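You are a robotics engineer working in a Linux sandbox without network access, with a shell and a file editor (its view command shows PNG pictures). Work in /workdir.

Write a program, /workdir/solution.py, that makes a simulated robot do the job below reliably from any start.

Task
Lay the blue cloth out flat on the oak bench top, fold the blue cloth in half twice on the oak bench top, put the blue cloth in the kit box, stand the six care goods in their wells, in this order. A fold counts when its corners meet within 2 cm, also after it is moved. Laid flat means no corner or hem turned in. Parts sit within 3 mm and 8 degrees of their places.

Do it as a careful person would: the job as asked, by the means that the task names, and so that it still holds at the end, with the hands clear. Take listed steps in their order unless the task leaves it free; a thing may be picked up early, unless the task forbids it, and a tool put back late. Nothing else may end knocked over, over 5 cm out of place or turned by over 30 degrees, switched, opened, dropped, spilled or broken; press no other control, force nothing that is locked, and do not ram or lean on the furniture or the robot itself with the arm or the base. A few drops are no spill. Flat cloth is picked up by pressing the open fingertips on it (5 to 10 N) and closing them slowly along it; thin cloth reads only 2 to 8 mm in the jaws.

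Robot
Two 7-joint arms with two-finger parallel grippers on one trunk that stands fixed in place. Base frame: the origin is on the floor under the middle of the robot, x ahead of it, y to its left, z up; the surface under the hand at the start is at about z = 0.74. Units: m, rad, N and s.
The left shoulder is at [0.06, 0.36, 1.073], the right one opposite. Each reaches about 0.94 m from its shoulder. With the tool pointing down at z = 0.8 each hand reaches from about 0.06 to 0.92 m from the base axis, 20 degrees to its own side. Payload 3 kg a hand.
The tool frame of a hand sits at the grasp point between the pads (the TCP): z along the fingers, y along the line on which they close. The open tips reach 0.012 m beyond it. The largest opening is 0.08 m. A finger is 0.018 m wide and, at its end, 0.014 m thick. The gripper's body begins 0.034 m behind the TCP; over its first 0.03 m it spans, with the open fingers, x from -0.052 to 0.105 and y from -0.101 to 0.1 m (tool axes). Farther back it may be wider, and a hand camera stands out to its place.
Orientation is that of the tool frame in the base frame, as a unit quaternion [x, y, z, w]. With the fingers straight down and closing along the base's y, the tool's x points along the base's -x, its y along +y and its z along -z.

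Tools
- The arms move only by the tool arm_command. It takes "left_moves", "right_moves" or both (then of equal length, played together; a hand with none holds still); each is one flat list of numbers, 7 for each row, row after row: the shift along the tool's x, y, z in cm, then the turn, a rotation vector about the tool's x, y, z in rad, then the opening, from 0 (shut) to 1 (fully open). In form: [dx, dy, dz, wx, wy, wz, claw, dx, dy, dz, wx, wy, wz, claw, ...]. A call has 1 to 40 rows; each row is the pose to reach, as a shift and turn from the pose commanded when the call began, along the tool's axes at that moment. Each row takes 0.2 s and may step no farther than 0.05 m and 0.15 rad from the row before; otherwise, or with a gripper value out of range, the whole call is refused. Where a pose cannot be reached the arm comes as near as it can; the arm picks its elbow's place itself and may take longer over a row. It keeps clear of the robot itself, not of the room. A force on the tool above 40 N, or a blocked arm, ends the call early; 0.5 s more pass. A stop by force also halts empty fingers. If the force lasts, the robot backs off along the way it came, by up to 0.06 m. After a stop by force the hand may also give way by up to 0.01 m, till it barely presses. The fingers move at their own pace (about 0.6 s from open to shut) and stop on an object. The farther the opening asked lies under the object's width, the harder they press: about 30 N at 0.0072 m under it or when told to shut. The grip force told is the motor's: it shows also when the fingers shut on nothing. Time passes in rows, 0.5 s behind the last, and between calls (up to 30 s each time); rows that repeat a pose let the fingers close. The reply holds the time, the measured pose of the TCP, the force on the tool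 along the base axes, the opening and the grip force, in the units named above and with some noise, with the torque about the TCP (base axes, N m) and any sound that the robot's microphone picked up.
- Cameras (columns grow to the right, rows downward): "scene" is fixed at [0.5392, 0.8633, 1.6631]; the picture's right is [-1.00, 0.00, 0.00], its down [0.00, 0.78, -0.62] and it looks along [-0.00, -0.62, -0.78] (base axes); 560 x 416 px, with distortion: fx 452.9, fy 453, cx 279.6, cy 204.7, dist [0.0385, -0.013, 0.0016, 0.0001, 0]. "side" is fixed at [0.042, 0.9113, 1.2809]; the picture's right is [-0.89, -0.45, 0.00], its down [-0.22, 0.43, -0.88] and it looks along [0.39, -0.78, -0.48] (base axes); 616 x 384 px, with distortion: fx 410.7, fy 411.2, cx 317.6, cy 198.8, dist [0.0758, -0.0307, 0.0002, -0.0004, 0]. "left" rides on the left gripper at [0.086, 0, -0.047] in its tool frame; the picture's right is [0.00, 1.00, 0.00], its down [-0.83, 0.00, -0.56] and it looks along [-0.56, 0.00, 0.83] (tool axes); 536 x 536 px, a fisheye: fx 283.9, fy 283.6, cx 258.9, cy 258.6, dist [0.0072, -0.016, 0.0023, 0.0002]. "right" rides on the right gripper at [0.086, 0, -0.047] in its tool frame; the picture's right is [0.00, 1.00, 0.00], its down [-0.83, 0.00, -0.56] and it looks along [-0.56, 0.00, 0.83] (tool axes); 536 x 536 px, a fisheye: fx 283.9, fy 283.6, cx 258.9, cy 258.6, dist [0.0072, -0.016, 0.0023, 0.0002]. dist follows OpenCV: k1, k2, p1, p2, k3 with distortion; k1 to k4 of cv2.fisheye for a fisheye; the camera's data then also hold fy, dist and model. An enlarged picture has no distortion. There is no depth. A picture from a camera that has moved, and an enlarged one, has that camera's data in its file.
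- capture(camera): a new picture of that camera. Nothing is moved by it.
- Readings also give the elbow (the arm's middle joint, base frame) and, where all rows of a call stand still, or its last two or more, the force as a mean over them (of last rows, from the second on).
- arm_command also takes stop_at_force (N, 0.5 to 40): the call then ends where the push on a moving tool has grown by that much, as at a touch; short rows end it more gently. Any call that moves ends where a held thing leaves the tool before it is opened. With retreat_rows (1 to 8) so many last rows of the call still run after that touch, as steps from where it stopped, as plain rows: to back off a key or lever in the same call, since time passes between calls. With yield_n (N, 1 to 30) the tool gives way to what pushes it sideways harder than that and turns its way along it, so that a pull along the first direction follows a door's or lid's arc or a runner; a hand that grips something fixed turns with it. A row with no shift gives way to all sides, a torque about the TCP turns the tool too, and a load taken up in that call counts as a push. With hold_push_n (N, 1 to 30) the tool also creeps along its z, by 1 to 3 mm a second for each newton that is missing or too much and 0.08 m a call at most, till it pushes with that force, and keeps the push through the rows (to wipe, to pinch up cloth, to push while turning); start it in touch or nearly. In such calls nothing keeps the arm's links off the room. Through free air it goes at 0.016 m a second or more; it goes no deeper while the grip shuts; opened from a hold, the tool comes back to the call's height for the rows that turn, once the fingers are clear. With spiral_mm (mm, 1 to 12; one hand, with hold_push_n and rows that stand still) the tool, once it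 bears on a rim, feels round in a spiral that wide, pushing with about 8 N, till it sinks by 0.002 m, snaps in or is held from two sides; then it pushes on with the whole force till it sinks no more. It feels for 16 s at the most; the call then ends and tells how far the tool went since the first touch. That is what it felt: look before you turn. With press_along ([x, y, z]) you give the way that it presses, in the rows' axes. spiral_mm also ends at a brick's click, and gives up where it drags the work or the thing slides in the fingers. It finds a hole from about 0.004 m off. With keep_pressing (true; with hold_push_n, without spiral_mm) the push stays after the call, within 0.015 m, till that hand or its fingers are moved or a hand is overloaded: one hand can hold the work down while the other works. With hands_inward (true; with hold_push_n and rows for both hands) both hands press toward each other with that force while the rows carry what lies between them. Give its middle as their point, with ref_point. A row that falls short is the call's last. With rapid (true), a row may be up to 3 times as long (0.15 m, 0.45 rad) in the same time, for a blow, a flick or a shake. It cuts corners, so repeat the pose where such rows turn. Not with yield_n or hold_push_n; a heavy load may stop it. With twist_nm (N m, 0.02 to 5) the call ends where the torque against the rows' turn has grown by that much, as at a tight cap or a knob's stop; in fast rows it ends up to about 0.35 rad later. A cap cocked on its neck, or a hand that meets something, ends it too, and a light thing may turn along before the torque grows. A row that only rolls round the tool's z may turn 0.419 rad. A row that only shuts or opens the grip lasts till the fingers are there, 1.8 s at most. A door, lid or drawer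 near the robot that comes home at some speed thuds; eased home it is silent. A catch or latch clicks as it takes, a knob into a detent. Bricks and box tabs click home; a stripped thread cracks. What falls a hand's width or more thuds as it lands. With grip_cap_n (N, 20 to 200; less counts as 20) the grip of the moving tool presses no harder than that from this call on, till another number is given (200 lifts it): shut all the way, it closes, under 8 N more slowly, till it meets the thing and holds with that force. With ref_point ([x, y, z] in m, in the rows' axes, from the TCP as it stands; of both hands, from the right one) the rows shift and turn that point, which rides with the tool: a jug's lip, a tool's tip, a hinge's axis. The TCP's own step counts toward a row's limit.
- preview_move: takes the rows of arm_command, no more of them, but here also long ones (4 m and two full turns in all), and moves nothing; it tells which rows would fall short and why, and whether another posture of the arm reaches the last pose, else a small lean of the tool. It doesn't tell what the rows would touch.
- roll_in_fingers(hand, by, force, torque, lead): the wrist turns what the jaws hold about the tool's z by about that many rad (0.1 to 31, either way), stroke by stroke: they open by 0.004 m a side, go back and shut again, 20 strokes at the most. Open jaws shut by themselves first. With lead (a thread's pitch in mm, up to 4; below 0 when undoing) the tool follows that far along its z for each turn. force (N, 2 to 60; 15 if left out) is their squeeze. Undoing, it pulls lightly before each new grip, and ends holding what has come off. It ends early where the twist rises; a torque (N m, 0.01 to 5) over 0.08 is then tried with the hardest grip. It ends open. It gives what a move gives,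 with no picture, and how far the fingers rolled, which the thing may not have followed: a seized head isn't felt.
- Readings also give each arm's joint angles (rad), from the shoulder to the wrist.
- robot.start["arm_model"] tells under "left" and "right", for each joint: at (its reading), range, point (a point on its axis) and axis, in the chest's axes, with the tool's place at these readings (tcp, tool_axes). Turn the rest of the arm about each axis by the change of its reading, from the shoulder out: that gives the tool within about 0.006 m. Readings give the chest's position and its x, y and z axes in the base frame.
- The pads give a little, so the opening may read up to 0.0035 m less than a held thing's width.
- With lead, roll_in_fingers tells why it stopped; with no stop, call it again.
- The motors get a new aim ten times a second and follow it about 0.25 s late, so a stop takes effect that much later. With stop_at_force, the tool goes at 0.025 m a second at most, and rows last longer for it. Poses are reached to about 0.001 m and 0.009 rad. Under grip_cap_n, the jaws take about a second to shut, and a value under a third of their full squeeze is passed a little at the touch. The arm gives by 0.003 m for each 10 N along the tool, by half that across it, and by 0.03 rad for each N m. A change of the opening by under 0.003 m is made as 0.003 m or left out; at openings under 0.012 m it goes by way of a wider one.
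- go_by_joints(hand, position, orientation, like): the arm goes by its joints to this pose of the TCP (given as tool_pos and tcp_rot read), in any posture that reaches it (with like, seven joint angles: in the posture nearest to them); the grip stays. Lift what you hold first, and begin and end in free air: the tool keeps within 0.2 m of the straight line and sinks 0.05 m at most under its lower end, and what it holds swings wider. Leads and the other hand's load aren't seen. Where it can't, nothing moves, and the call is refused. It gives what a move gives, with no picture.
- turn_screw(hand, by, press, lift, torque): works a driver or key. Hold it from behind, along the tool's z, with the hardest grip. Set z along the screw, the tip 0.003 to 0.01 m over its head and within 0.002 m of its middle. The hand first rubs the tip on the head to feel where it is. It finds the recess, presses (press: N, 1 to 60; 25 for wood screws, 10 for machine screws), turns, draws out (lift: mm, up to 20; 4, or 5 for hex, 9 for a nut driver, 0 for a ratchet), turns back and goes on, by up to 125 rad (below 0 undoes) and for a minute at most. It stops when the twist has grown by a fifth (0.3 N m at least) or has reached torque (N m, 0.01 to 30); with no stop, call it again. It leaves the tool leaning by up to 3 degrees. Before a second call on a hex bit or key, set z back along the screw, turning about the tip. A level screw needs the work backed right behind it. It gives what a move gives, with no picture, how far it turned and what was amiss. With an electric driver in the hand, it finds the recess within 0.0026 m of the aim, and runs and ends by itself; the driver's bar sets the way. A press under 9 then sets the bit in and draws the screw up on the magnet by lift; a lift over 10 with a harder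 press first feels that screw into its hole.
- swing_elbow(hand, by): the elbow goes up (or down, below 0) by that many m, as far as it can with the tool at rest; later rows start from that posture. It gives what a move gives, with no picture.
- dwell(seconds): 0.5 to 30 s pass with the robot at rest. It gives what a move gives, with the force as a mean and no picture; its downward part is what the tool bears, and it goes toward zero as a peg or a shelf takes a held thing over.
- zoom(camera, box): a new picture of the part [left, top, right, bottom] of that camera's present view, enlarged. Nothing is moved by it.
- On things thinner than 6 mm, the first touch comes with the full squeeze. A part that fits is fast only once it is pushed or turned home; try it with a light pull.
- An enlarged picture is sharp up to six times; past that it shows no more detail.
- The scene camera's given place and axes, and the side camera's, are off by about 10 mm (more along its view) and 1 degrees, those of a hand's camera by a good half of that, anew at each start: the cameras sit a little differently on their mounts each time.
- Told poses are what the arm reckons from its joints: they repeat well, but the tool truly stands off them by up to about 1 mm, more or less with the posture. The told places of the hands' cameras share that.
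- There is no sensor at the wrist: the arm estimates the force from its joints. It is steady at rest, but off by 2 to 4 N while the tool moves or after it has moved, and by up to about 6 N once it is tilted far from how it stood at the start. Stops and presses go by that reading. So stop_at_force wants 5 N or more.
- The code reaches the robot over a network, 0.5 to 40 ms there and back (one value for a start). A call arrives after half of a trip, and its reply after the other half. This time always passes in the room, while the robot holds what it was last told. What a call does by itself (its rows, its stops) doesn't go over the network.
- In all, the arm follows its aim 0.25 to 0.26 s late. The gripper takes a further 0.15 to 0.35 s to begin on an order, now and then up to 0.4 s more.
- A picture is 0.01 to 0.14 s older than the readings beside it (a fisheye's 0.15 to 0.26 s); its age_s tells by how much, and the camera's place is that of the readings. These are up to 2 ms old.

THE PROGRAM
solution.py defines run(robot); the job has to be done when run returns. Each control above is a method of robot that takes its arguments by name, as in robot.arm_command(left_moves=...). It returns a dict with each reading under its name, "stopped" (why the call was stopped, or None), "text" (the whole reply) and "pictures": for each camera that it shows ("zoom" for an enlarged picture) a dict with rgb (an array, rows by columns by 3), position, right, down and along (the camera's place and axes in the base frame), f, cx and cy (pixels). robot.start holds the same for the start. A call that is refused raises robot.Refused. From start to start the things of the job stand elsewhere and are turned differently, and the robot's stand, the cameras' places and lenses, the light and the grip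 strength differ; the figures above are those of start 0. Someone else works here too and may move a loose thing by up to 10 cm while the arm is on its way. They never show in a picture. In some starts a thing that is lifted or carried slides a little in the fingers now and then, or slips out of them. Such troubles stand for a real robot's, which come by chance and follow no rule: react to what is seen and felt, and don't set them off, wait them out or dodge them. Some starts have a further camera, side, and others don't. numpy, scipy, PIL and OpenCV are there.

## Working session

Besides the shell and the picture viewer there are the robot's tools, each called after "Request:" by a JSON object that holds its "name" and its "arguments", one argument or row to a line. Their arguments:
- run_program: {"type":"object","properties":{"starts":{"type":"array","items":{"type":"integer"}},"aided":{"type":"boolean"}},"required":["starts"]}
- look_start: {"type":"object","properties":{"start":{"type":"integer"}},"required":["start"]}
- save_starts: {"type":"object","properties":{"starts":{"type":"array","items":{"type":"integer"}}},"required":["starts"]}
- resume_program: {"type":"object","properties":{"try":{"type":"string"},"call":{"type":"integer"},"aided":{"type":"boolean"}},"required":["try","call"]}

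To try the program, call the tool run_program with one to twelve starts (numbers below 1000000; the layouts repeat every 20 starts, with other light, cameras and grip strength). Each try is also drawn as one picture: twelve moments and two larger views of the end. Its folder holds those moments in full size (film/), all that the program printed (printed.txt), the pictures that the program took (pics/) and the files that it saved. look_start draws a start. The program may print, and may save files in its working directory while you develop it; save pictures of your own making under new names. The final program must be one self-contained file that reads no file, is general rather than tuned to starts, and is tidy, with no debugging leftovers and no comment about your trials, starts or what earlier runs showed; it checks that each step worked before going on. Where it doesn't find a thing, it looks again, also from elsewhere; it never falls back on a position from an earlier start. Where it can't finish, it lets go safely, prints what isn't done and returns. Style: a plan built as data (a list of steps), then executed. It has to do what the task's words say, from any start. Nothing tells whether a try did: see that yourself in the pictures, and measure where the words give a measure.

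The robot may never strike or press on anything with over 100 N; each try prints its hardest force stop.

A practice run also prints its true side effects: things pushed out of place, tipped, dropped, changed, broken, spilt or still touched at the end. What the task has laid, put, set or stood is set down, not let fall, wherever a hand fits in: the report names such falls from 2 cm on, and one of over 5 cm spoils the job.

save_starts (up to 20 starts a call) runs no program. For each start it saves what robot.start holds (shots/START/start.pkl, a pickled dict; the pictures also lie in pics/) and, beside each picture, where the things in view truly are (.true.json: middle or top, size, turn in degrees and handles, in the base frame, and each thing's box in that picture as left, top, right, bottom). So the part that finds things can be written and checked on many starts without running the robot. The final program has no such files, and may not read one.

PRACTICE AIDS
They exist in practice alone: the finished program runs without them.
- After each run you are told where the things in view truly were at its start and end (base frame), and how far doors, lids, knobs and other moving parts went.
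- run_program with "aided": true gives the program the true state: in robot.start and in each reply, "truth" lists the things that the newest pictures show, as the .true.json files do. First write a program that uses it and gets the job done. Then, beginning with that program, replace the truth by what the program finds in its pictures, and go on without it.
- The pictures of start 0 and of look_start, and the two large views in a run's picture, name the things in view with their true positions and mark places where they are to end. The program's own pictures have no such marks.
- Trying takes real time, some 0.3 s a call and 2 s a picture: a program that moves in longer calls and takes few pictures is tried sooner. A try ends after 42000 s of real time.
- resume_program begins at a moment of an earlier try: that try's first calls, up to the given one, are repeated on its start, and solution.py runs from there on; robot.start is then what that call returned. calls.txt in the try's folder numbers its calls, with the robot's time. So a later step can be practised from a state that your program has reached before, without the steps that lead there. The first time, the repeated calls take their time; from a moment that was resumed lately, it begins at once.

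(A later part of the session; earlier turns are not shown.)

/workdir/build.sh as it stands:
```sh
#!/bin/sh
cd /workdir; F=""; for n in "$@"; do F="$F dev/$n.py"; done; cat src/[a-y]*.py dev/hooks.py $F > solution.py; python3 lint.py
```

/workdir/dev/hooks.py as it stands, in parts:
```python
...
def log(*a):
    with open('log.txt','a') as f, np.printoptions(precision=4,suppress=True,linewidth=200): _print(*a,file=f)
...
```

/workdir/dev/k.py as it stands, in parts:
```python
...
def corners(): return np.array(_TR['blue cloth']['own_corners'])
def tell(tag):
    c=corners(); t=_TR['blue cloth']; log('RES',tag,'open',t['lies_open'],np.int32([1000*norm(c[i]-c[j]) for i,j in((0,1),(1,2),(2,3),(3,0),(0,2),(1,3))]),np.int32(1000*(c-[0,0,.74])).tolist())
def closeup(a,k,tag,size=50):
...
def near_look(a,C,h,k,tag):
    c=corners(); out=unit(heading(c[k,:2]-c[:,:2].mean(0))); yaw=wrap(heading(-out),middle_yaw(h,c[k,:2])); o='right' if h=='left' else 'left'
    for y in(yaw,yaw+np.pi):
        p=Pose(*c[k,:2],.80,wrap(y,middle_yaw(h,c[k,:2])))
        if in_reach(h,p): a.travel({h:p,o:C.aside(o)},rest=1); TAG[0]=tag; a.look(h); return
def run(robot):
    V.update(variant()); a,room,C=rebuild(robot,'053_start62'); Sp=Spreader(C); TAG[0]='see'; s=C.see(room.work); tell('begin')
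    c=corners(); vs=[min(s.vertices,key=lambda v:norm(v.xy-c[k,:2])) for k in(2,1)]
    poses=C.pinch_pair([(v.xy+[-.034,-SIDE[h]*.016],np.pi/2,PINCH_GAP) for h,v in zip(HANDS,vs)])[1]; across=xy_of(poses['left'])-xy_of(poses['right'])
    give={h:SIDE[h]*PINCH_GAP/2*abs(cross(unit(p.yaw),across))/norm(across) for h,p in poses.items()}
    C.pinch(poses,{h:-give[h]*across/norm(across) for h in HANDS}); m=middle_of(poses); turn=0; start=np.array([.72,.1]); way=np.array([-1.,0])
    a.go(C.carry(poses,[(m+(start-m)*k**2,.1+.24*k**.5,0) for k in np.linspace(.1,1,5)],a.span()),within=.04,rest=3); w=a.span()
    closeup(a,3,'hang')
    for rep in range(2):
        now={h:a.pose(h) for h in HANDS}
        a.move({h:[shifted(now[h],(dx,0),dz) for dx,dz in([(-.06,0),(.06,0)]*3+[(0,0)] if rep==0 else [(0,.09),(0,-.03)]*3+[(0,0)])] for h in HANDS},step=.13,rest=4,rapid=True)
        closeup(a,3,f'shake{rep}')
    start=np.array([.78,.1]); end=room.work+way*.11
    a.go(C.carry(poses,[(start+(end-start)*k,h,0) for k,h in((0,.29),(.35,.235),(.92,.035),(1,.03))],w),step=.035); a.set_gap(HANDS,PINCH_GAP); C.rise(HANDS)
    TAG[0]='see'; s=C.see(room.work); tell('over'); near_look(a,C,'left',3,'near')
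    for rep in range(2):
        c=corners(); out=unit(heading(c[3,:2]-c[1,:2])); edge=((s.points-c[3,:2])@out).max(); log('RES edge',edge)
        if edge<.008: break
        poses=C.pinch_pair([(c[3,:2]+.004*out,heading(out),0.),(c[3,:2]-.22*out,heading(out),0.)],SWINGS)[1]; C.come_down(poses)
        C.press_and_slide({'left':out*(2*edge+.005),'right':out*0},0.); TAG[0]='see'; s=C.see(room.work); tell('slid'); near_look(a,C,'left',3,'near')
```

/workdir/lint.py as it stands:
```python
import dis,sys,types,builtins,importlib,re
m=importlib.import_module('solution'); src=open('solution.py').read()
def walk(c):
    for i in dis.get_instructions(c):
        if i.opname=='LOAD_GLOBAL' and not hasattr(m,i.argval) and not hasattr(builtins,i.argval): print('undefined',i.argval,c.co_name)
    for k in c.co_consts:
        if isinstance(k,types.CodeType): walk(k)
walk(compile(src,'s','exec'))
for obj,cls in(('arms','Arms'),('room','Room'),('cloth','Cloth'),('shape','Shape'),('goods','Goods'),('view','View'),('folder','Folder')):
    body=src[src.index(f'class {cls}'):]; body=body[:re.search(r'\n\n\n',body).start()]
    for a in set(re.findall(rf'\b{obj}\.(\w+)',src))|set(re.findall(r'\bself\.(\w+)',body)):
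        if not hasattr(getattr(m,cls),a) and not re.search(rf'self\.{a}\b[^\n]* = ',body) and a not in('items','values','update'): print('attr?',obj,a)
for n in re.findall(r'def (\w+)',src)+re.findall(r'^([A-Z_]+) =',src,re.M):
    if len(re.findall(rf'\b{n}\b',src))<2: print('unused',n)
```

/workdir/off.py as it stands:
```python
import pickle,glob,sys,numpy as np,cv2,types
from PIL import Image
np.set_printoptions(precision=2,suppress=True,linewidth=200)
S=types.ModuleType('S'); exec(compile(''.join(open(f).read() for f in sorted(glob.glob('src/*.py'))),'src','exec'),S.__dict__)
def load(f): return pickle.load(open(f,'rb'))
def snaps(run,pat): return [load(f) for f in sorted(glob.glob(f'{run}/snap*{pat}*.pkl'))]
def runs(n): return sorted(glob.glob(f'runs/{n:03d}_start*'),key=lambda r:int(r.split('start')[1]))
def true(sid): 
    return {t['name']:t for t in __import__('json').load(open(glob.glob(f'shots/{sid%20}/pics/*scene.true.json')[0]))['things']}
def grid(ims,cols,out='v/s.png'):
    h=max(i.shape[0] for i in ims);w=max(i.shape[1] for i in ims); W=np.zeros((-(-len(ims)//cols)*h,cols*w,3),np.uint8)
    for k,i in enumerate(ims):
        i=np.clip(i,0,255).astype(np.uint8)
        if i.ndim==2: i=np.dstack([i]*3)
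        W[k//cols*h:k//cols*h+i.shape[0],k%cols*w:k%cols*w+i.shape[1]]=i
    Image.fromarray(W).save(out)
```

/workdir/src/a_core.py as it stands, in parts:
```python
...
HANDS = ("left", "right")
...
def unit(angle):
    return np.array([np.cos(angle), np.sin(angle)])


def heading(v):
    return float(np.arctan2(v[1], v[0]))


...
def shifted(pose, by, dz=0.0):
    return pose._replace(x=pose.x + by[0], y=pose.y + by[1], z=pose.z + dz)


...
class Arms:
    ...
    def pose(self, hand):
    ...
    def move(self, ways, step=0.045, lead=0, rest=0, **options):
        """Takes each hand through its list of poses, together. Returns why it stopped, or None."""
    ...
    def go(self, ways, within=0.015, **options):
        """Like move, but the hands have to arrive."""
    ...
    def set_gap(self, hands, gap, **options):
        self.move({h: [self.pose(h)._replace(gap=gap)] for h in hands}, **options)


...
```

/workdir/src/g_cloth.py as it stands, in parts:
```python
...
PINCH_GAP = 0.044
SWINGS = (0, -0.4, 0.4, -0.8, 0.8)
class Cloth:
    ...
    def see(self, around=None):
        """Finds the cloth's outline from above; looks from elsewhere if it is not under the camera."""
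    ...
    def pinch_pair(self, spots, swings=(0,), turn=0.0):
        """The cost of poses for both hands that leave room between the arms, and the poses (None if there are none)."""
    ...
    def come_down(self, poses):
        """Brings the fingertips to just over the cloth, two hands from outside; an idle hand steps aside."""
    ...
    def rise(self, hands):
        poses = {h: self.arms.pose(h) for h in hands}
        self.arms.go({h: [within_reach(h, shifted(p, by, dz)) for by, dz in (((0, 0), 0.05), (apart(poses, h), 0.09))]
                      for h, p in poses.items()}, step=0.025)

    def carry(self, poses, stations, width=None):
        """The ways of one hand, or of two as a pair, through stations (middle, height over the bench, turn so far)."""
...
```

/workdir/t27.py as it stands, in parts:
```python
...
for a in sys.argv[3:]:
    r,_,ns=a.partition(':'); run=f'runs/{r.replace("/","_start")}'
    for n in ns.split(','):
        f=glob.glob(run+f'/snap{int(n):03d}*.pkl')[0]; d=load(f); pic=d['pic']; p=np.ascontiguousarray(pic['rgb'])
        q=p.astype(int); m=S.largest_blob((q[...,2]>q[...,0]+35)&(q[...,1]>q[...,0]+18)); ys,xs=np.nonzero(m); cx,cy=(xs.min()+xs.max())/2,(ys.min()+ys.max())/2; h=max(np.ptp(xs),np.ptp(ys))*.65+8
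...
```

```bash
cd /workdir; cut -c1-260 runs/058_start62/log.txt; ls runs/058_start62
```

```text
VARIANT a=1
#1  n=4  real=4 clk=243.8 L=[0.5802, 0.5199, 0.9604, -1.5736, 0.0014, -0.0014] F=[-1.4, 0.0, -0.8] o=0.0801 g=0.0 e=0.4021 q3=0.145 R=[0.509, 0.113, 1.0405, 1.5693, -0.006, -0.4505] F=[3.5, 0.4, -0.5] o=0.0798 g=0.0 e=-0.1852 q3=0.333
#2 snap1 right see ([[0.417, -0.06, 0.747], [0.695, -0.064, 0.745], [0.692, 0.211, 0.75], [0.449, 0.175, 0.741]], 0.95, 0.751)
RES begin open 0.95 [278 275 245 237 386 343] [[417, -60, 7], [695, -64, 5], [692, 211, 10], [449, 175, 1]]
#3  n=13  real=16 clk=248.2 L=[0.6558, 0.2021, 0.7695, -1.5708, 0.0, 0.0] F=[1.2, 1.5, 0.0] o=0.0441 g=0.1 e=0.333 q3=0.22 R=[0.6626, -0.0489, 0.771, 1.5736, 0.0057, 0.0028] F=[1.2, -0.8, 0.9] o=0.0437 g=0.1 e=-0.27 q3=0.258
#4  n=2  real=20 clk=249.1 L=[0.6562, 0.2004, 0.7582, -1.5708, 0.0, 0.0] F=[0.8, 1.8, 2.0] o=0.0441 g=0.1 e=0.3311 q3=0.213 R=[0.6611, -0.0492, 0.7589, 1.5736, 0.0057, 0.0028] F=[-0.7, -0.1, 3.3] o=0.0437 g=0.1 e=-0.2679 q3=0.253
#5  n=18 {'hold_push_n': 7} real=73 clk=256.5 L=[0.6567, 0.2002, 0.7537, -1.5694, 0.0014, 0.0014] F=[-1.4, 0.8, 7.2] o=0.0021 g=21.0 e=0.33 q3=0.208 R=[0.6622, -0.0486, 0.7536, 1.5651, -0.0057, 0.0] F=[-0.7, -0.9, 6.4] o=0.0021 g=21.3 e=-0.2672 q3=0.253
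#6  n=1  real=81 clk=257.4 L=[0.6561, 0.2006, 0.7812, -1.5694, 0.0014, 0.0014] F=[0.3, 1.0, 0.5] o=0.0021 g=21.1 e=0.3329 q3=0.229 R=[0.6619, -0.0492, 0.7813, 1.5651, -0.0057, 0.0] F=[-0.2, -1.4, 2.7] o=0.0021 g=20.6 e=-0.2711 q3=0.267
#7  n=11  real=105 clk=260.1 L=[0.7182, 0.2248, 1.0797, -1.568, -0.0042, -0.0014] F=[0.7, 0.5, 0.4] o=0.0021 g=20.6 e=0.346 q3=0.316 R=[0.722, -0.0226, 1.0799, 1.5765, -0.0014, -0.0042] F=[-0.2, -1.0, 1.8] o=0.0021 g=20.7 e=-0.2631 q3=0.339
#8 snap2 scene hang ([[0.704, -0.024, 0.825], [0.728, -0.038, 1.054], [0.728, 0.237, 1.039], [0.728, 0.202, 0.857]], 0.11, 1.081)
RES hang open 0.11 [230 275 185 229 338 310] [[704, -24, 84], [728, -38, 314], [728, 237, 298], [728, 202, 117]]
#9 snap3 scene hang ([[0.705, -0.024, 0.825], [0.728, -0.038, 1.054], [0.728, 0.237, 1.039], [0.729, 0.203, 0.857]], 0.11, 1.081)
#10 snap4 side hang ([[0.707, -0.024, 0.825], [0.728, -0.038, 1.054], [0.728, 0.237, 1.039], [0.73, 0.204, 0.857]], 0.1, 1.081)
#11 snap5 side hang ([[0.708, -0.024, 0.825], [0.728, -0.038, 1.054], [0.728, 0.237, 1.039], [0.732, 0.204, 0.857]], 0.1, 1.081)
#12  n=11 {'rapid': True} real=134 clk=262.9 L=[0.7781, 0.2242, 1.0798, -1.568, -0.0042, -0.0014] F=[0.5, 1.2, 0.7] o=0.0021 g=20.7 e=0.337 q3=0.291 R=[0.757, -0.0235, 1.0788, 1.5765, -0.0014, -0.0042] F=[1.2, 0.2, -0.4] o=0.0021 g=21.3 e=-0.2278 q3=0.286
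TEXT right hand out of reach, approached as far as the arm can: row 2 (row 2: the arm is stretched; short by 0.025 m and 0.0 rad)
#13 snap6 scene shake0 ([[0.745, -0.022, 0.824], [0.763, -0.039, 1.053], [0.787, 0.236, 1.039], [0.774, 0.201, 0.857]], 0.12, 1.08)
RES shake0 open 0.12 [230 276 185 227 338 310] [[745, -22, 83], [763, -39, 312], [787, 236, 298], [774, 201, 117]]
#14 snap7 scene shake0 ([[0.743, -0.022, 0.825], [0.763, -0.039, 1.053], [0.787, 0.236, 1.04], [0.772, 0.201, 0.857]], 0.13, 1.08)
#15 snap8 side shake0 ([[0.739, -0.022, 0.825], [0.763, -0.039, 1.053], [0.787, 0.236, 1.04], [0.772, 0.201, 0.856]], 0.13, 1.08)
#16 snap9 side shake0 ([[0.738, -0.021, 0.825], [0.763, -0.038, 1.053], [0.787, 0.236, 1.04], [0.773, 0.2, 0.856]], 0.13, 1.08)
#17  n=11 {'rapid': True} real=148 clk=264.0 L=[0.7771, 0.2229, 1.1694, -1.5722, -0.0042, -0.0014] F=[0.8, -4.2, -1.7] o=0.0021 g=21.0 e=0.323 q3=0.286 R=[0.7557, -0.0217, 1.084, 1.5779, -0.0, 0.0028] F=[1.5, 3.8, 1.3] o=0.0021 g=21.0 e=-0.2271 q3=0.253
TEXT right hand out of reach, approached as far as the arm can: row 1 (row 1: the arm is stretched; short by 0.086 m and 0.0 rad)
#18 snap10 scene shake1 ([[0.738, 0.05, 0.857], [0.766, -0.036, 1.06], [0.793, 0.234, 1.133], [0.772, 0.224, 0.944]], 0.13, 1.17)
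RES shake1 open 0.13 [222 280 190 197 336 284] [[738, 50, 117], [766, -36, 320], [793, 234, 393], [772, 224, 203]]
#19 snap11 scene shake1 ([[0.739, 0.051, 0.857], [0.766, -0.037, 1.06], [0.793, 0.234, 1.133], [0.77, 0.221, 0.946]], 0.12, 1.17)
#20 snap12 side shake1 ([[0.742, 0.051, 0.855], [0.766, -0.037, 1.06], [0.793, 0.234, 1.133], [0.77, 0.217, 0.947]], 0.12, 1.17)
#21 snap13 side shake1 ([[0.745, 0.051, 0.855], [0.766, -0.037, 1.06], [0.793, 0.234, 1.133], [0.771, 0.214, 0.947]], 0.12, 1.17)
#22  n=17  real=198 clk=268.1 L=[0.4385, 0.2051, 0.7698, -1.568, 0.0028, 0.0] F=[0.3, 1.4, 0.9] o=0.0021 g=21.0 e=0.3209 q3=0.175 R=[0.4435, -0.0474, 0.769, 1.5651, 0.0014, -0.0099] F=[2.1, 0.5, 0.5] o=0.0021 g=21.1 e=-0.249 q3=0.169
#23  n=1  real=209 clk=269.9 L=[0.4388, 0.205, 0.7698, -1.568, 0.0014, 0.0014] F=[1.3, 1.4, 0.8] o=0.0444 g=0.0 e=0.322 q3=0.175 R=[0.4436, -0.047, 0.7691, 1.5651, -0.0, -0.0113] F=[2.1, 0.5, 0.5] o=0.0434 g=0.2 e=-0.249 q3=0.171
#24  n=5  real=212 clk=271.5 L=[0.4386, 0.2296, 0.8598, -1.568, 0.0014, -0.0014] F=[0.4, 0.5, 1.2] o=0.0444 g=0.0 e=0.3341 q3=0.398 R=[0.4437, -0.0715, 0.8585, 1.5651, -0.0, -0.0085] F=[2.5, 0.9, 0.3] o=0.0434 g=0.0 e=-0.2899 q3=0.278
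#25  n=10  real=218 clk=274.2 L=[0.5806, 0.5193, 0.9605, -1.5694, 0.0, 0.0] F=[-0.3, 2.2, 1.2] o=0.0801 g=0.0 e=0.3978 q3=0.044 R=[0.5089, 0.1139, 1.0408, 1.5722, 0.0032, -0.4478] F=[2.8, 2.0, 0.2] o=0.0794 g=0.0 e=-0.1841 q3=0.314
#26 snap14 right see ([[0.677, -0.046, 0.741], [0.443, -0.064, 0.756], [0.461, 0.214, 0.746], [0.623, 0.187, 0.747]], 0.85, 0.756)
RES over open 0.85 [235 278 164 239 338 309] [[677, -46, 1], [443, -64, 16], [461, 214, 6], [623, 187, 7]]
#27  n=17  real=228 clk=278.4 L=[0.6217, 0.1876, 0.7994, -2.1383, -0.0019, 0.0035] F=[-0.8, -0.3, 1.6] o=0.0801 g=0.0 e=0.3277 q3=0.237 R=[0.5794, -0.3599, 0.9603, 1.5708, 0.0, -0.0028] F=[1.4, 1.4, 1.4] o=0.0794 g=0.2 e=-0.36 q3=0.003
#28 snap15 left near ([[0.677, -0.046, 0.741], [0.443, -0.064, 0.756], [0.461, 0.214, 0.746], [0.623, 0.187, 0.747]], 0.85, 0.756)
RES edge 0.032635578178561005
#29  n=15  real=240 clk=282.9 L=[0.626, 0.1897, 0.77, -2.1919, 0.0026, 0.0036] F=[0.8, 1.4, 0.2] o=0.0 g=16.4 e=0.3289 q3=0.23 R=[0.4949, 0.0081, 0.7709, 0.947, -0.0009, 0.0018] F=[1.5, 1.8, 2.1] o=0.0 g=16.9 e=-0.224 q3=0.148
#30  n=2  real=244 clk=283.9 L=[0.6243, 0.1903, 0.7578, -2.1919, -0.0008, -0.0072] F=[0.6, 0.4, 0.8] o=0.0 g=17.1 e=0.3299 q3=0.229 R=[0.4949, 0.0078, 0.7581, 0.947, -0.0009, 0.0018] F=[0.4, 1.1, 3.2] o=0.0 g=17.3 e=-0.2201 q3=0.14
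#31  n=11 {'hold_push_n': 5} real=260 clk=286.6 L=[0.6659, 0.247, 0.7538, -2.1919, -0.0008, -0.0072] F=[-0.1, -1.8, 5.3] o=0.0 g=16.6 e=0.356 q3=0.227 R=[0.4948, 0.0078, 0.7536, 0.947, 0.0026, 0.0036] F=[1.0, 1.5, 4.0] o=0.0 g=16.3 e=-0.218 q3=0.136
#32  n=5  real=270 clk=288.9 L=[0.6767, 0.2633, 0.8417, -2.1919, -0.0008, -0.0072] F=[0.2, 0.9, 1.2] o=0.0 g=16.7 e=0.366 q3=0.29 R=[0.4837, -0.0074, 0.8431, 0.947, -0.0009, 0.0018] F=[-0.1, 0.8, 1.4] o=0.0 g=16.3 e=-0.255 q3=0.197
#33  n=11  real=277 clk=292.4 L=[0.5804, 0.5197, 0.9615, -1.5736, -0.0014, 0.0042] F=[0.4, 0.3, 0.9] o=0.0801 g=0.1 e=0.401 q3=0.136 R=[0.5085, 0.114, 1.0396, 1.5737, 0.0007, -0.4536] F=[2.9, 3.2, 0.9] o=0.0798 g=0.0 e=-0.181 q3=0.278
#34 snap16 right see ([[0.716, 0.005, 0.741], [0.48, -0.01, 0.759], [0.501, 0.267, 0.746], [0.664, 0.241, 0.745]], 0.85, 0.759)
RES slid open 0.85 [237 278 165 241 338 311] [[716, 5, 1], [480, -10, 19], [501, 267, 6], [664, 241, 5]]
#35  n=17  real=286 clk=296.7 L=[0.6653, 0.241, 0.7998, -2.1328, -0.001, 0.0018] F=[0.6, 0.9, 0.7] o=0.0801 g=0.1 e=0.3569 q3=0.267 R=[0.579, -0.3601, 0.9596, 1.5736, -0.0028, -0.0] F=[1.9, 0.3, 2.9] o=0.0798 g=0.0 e=-0.3588 q3=-0.031
#36 snap17 left near ([[0.716, 0.005, 0.741], [0.48, -0.01, 0.759], [0.501, 0.267, 0.746], [0.664, 0.241, 0.745]], 0.85, 0.759)
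RES edge 0.03312937312408747
#37  n=17  real=297 clk=301.7 L=[0.6663, 0.2442, 0.7702, -2.2063, -0.0018, -0.0054] F=[-0.6, 0.9, 1.1] o=0.0 g=15.8 e=0.36 q3=0.267 R=[0.5362, 0.0635, 0.7704, 0.9353, 0.0045, 0.0] F=[0.0, 0.9, 1.8] o=0.0 g=16.8 e=-0.197 q3=0.122
#38  n=2  real=301 clk=302.6 L=[0.6666, 0.2443, 0.7584, -2.2063, 0.0027, 0.0036] F=[0.8, -0.4, 1.4] o=0.0 g=16.5 e=0.3579 q3=0.251 R=[0.5343, 0.0638, 0.7583, 0.9353, 0.0045, 0.0] F=[-0.3, 0.2, 2.8] o=0.0 g=16.5 e=-0.1941 q3=0.119
#39  n=11 {'hold_push_n': 5} real=316 clk=305.3 L=[0.7087, 0.3014, 0.7538, -2.2063, 0.0027, 0.0036] F=[-1.5, -0.2, 5.9] o=0.0 g=16.3 e=0.3821 q3=0.25 R=[0.5342, 0.0639, 0.7535, 0.9353, 0.0045, 0.0] F=[-0.2, 1.0, 4.6] o=0.0 g=16.8 e=-0.192 q3=0.117
#40  n=5  real=322 clk=306.9 L=[0.7199, 0.3179, 0.841, -2.2063, 0.0027, 0.0036] F=[-0.4, -0.6, 0.0] o=0.0 g=15.7 e=0.39 q3=0.302 R=[0.5223, 0.0471, 0.8436, 0.9353, 0.0054, 0.0027] F=[1.6, 2.3, -1.2] o=0.0 g=16.4 e=-0.225 q3=0.152
#41  n=11  real=326 clk=309.8 L=[0.5795, 0.5198, 0.9595, -1.568, 0.0042, -0.0014] F=[1.3, 0.4, 1.4] o=0.0798 g=0.0 e=0.4029 q3=0.194 R=[0.5097, 0.1132, 1.0401, 1.5708, -0.0043, -0.4522] F=[4.1, 1.2, -0.6] o=0.0794 g=0.0 e=-0.178 q3=0.222
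#42 snap18 right see ([[0.756, 0.058, 0.741], [0.521, 0.042, 0.759], [0.54, 0.318, 0.746], [0.704, 0.296, 0.743]], 0.85, 0.759)
RES slid open 0.85 [236 276 165 243 338 313] [[756, 58, 1], [521, 42, 19], [540, 318, 6], [704, 296, 3]]
#43  n=17  real=336 clk=314.1 L=[0.7031, 0.2958, 0.8002, -2.1328, -0.0043, -0.0047] F=[1.1, 1.5, 0.9] o=0.0798 g=0.1 e=0.3832 q3=0.286 R=[0.5825, -0.3588, 0.9595, 1.5765, -0.0, 0.0028] F=[1.3, 1.1, 2.0] o=0.0794 g=0.0 e=-0.358 q3=-0.077
#44 snap19 left near ([[0.756, 0.058, 0.741], [0.521, 0.042, 0.759], [0.54, 0.318, 0.746], [0.704, 0.296, 0.743]], 0.85, 0.759)
calls.txt
film
film.png
log.txt
pics
printed.txt
snap001_see_right.pkl
snap002_hang_scene.pkl
snap003_hang_scene.pkl
snap004_hang_side.pkl
snap005_hang_side.pkl
snap006_shake0_scene.pkl
snap007_shake0_scene.pkl
snap008_shake0_side.pkl
snap009_shake0_side.pkl
snap010_shake1_scene.pkl
snap011_shake1_scene.pkl
snap012_shake1_side.pkl
snap013_shake1_side.pkl
snap014_see_right.pkl
snap015_near_left.pkl
snap016_see_right.pkl
snap017_near_left.pkl
snap018_see_right.pkl
snap019_near_left.pkl
solution.py
```

```bash
cd /workdir; cat > t38.py <<'E'
from off import *
# t38.py cols px run/start:n,n : whole pictures
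cols=int(sys.argv[1]); N=int(sys.argv[2]); ims=[]
for a in sys.argv[3:]:
    r,_,ns=a.partition(':'); run=f'runs/{r.replace("/","_start")}'
    for n in ns.split(','):
        f=glob.glob(run+f'/snap{int(n):03d}*.pkl')[0]; d=load(f); p=np.ascontiguousarray(d['pic']['rgb']); k=N/max(p.shape[:2])
        p=cv2.resize(p,None,fx=k,fy=k,interpolation=cv2.INTER_CUBIC); cv2.putText(p,f'{r}:{n}',(4,14),0,.5,(255,255,0),1); ims.append(p)
grid(ims,cols)
E
python3 t38.py 3 530 058/62:2,3,5,4,11,13,14,15,19
```

```text
(no output)
```

View /workdir/v/s.png

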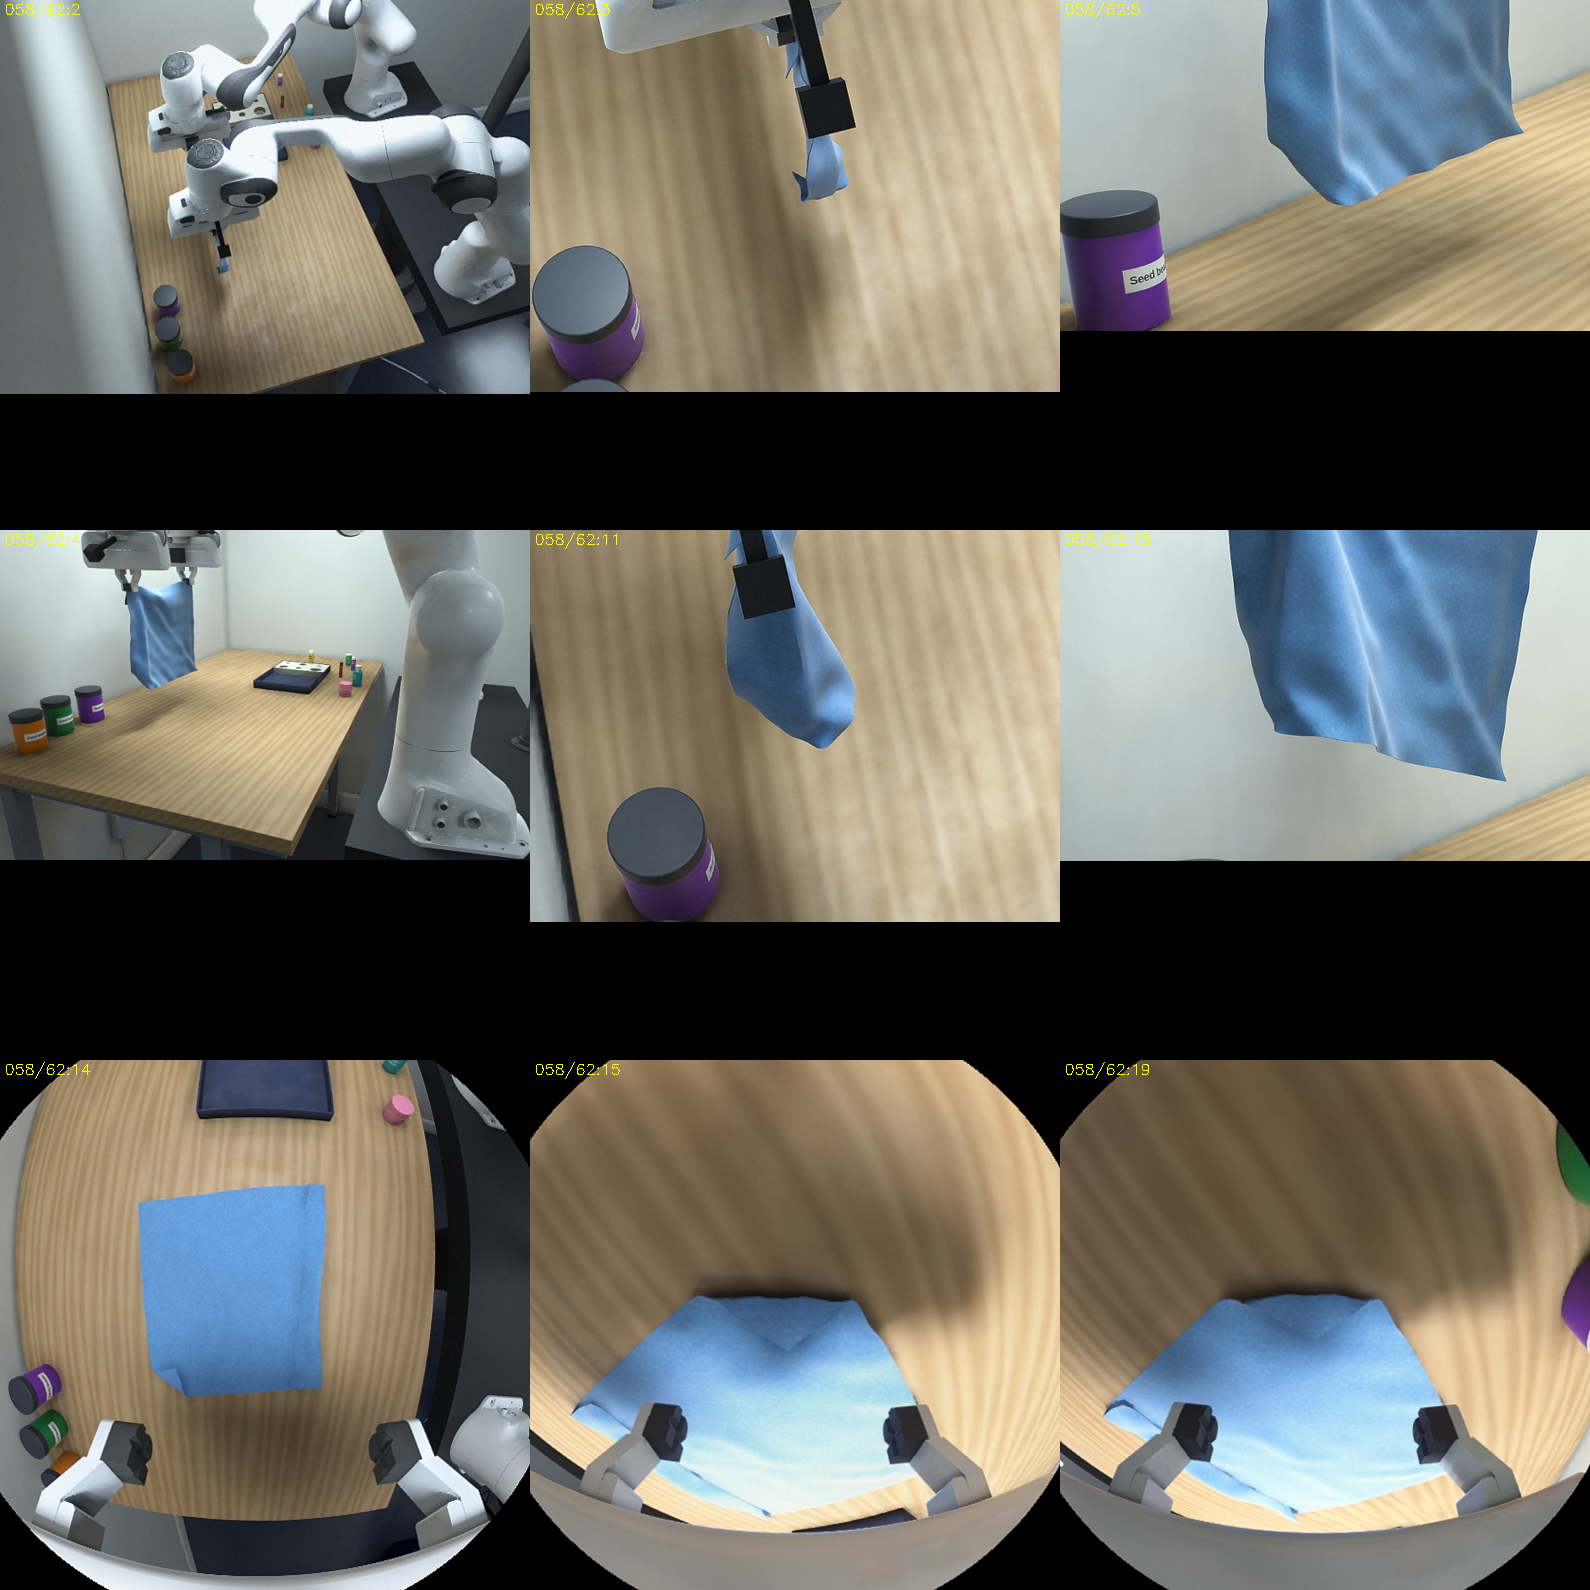

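```bash
cd /workdir; python3 - <<'E'
from off import *
ims=[]
for n in (15,17,19):
    p=load(glob.glob(f'runs/058_start62/snap{n:03d}*')[0])['pic']['rgb'][210:330,150:370].astype(np.float32)
    p=cv2.resize(p,None,fx=6,fy=6,interpolation=cv2.INTER_CUBIC); g=p.mean(2); b=cv2.GaussianBlur(g,(0,0),25); q=128+(cv2.GaussianBlur(g,(0,0),3)-b)*5
    ims+= [cv2.resize(p,None,fx=.6,fy=.6),cv2.resize(q,None,fx=.6,fy=.6)]
grid(ims,2)
E
```

```text
(no output)
```

View /workdir/v/s.png

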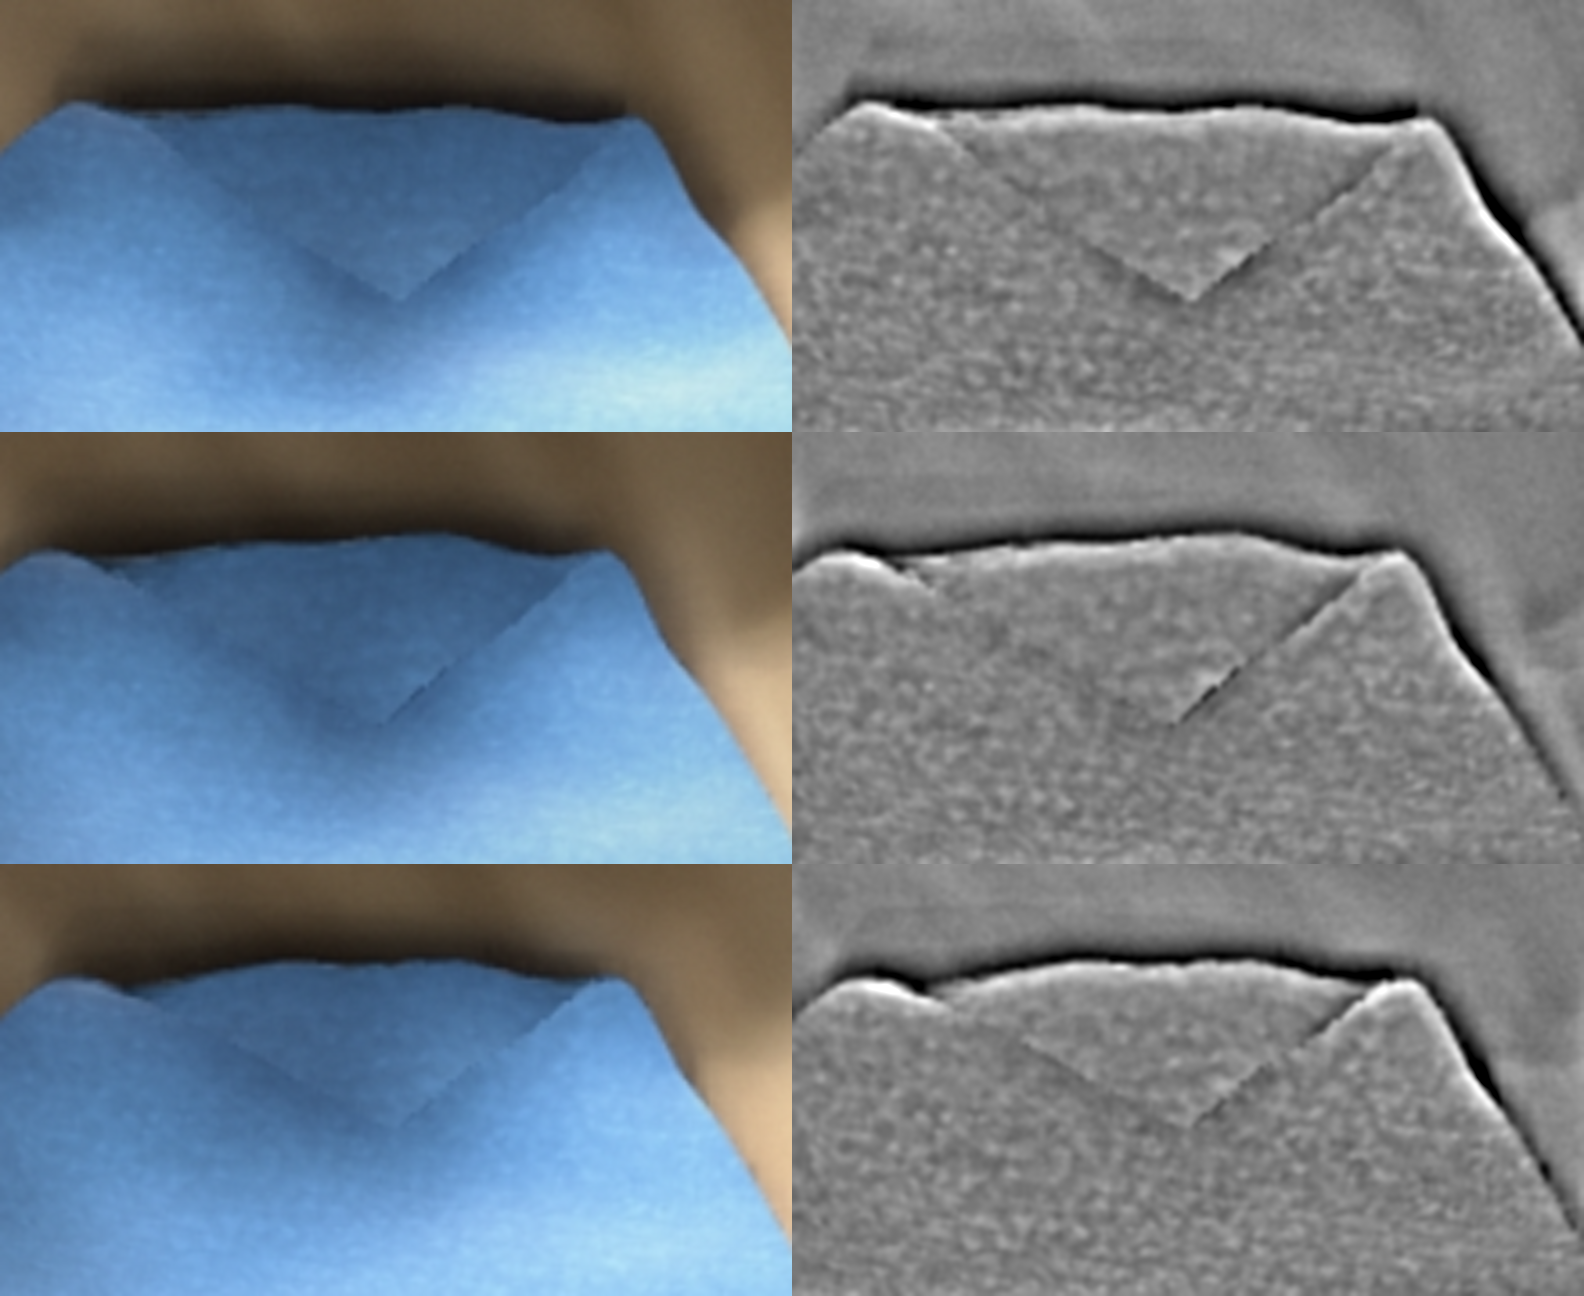

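```bash
cd /workdir; python3 - <<'E'
s=open('dev/k.py').read()
i=s.index("    closeup(a,3,'hang')")
s=s[:i]+'''    start=np.array([.76,.1]); end=room.work+way*.09
    a.go(C.carry(poses,[(start+(end-start)*k,h,0) for k,h in((0,.29),(.35,.235),(.92,.035),(1,.03))],w),step=.035); a.set_gap(HANDS,PINCH_GAP); C.rise(HANDS)
    TAG[0]='see'; s=C.see(room.work); tell('over')
    for up in(.0012,.0003,-.0005):
        c=corners(); out=unit(heading(c[3,:2]-c[1,:2])); edge=((s.points-c[3,:2])@out).max(); log('RES edge',edge)
        if edge<.008: break
        poses=C.pinch_pair([(c[3,:2]-.025*out,heading(out),0.),(c[3,:2]-.22*out,heading(out),0.)],SWINGS)[1]; C.come_down(poses)
        a.move({h:[poses[h]] for h in HANDS},rest=5,hold_push_n=8)
        p=poses['left']._replace(z=a.pose('left').z+up)
        a.move({'right':[a.pose('right')]},rest=3,hold_push_n=12,keep_pressing=True)
        a.move({'left':[p,shifted(p,out*(.025+2*edge+.01))]},step=.008)
        C.rise(poses); TAG[0]='see'; s=C.see(room.work); tell('slid')
    near_look(a,C,'left',3,'near')
'''
open('dev/k.py','w').write(s)
E
echo "a=1" > queue.txt; ./build.sh res k >/dev/null
```

```text
(no output)
```

Request:
{"name": "resume_program", "arguments": {
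  "try": "053_start62",
  "call": 114,
  "aided": true
}}

```text
start 62: the program ran to its end; ended at 321 s after 38 calls; force stops 0; side effects: none; picture: runs/059_start62/film.png
truly, at the start (base frame, m): blue cloth middle [0.53, 0.279, 0.759], its own corners [[0.459, 0.334, 0.76], [0.521, 0.277, 0.74], [0.5, 0.222, 0.742], [0.576, 0.364, 0.741]], 26% lying open; oak bench top top [0.59, -0.09, 0.74], turned -90.0 degrees; kit box top [0.5, -0.268, 0.744], turned -90.0 degrees; teal wash bottle middle [0.283, -0.321, 0.775], turned 44.0 degrees; yellow wax stick middle [0.377, -0.058, 0.768], turned -34.0 degrees; pink polish jar middle [0.299, -0.205, 0.761], turned 108.0 degrees; red dusting brush middle [0.355, -0.404, 0.768], turned 11.0 degrees; green silk reel middle [0.36, -0.578, 0.763], turned 87.0 degrees; purple pearl vial middle [0.33, -0.513, 0.765], turned -81.0 degrees; navy kit box middle [0.5, -0.32, 0.753], turned -90.0 degrees; purple seed bead jar middle [0.875, 0.23, 0.782], turned -81.0 degrees; green seed bead jar middle [0.885, 0.32, 0.782], turned -90.0 degrees; orange seed bead jar middle [0.87, 0.41, 0.782], turned -99.0 degrees
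truly, at the end (base frame, m): blue cloth middle [0.553, 0.072, 0.744], its own corners [[0.694, -0.04, 0.741], [0.461, -0.051, 0.754], [0.511, 0.216, 0.754], [0.687, 0.117, 0.741]], 68% lying open; oak bench top top [0.59, -0.09, 0.74], turned -90.0 degrees; kit box top [0.5, -0.268, 0.744], turned -90.0 degrees; teal wash bottle middle [0.283, -0.321, 0.775], turned 44.0 degrees; yellow wax stick middle [0.5, -0.538, 0.768], turned -99.0 degrees; pink polish jar middle [0.299, -0.205, 0.761], turned 108.0 degrees; red dusting brush middle [0.355, -0.404, 0.768], turned 11.0 degrees; green silk reel middle [0.36, -0.578, 0.763], turned 87.0 degrees; purple pearl vial middle [0.33, -0.513, 0.765], turned -81.0 degrees; purple seed bead jar middle [0.875, 0.23, 0.782], turned -81.0 degrees; navy kit box middle [0.5, -0.32, 0.753], turned -90.0 degrees; green seed bead jar middle [0.885, 0.32, 0.782], turned -90.0 degrees; orange seed bead jar middle [0.87, 0.41, 0.782], turned -99.0 degrees
```

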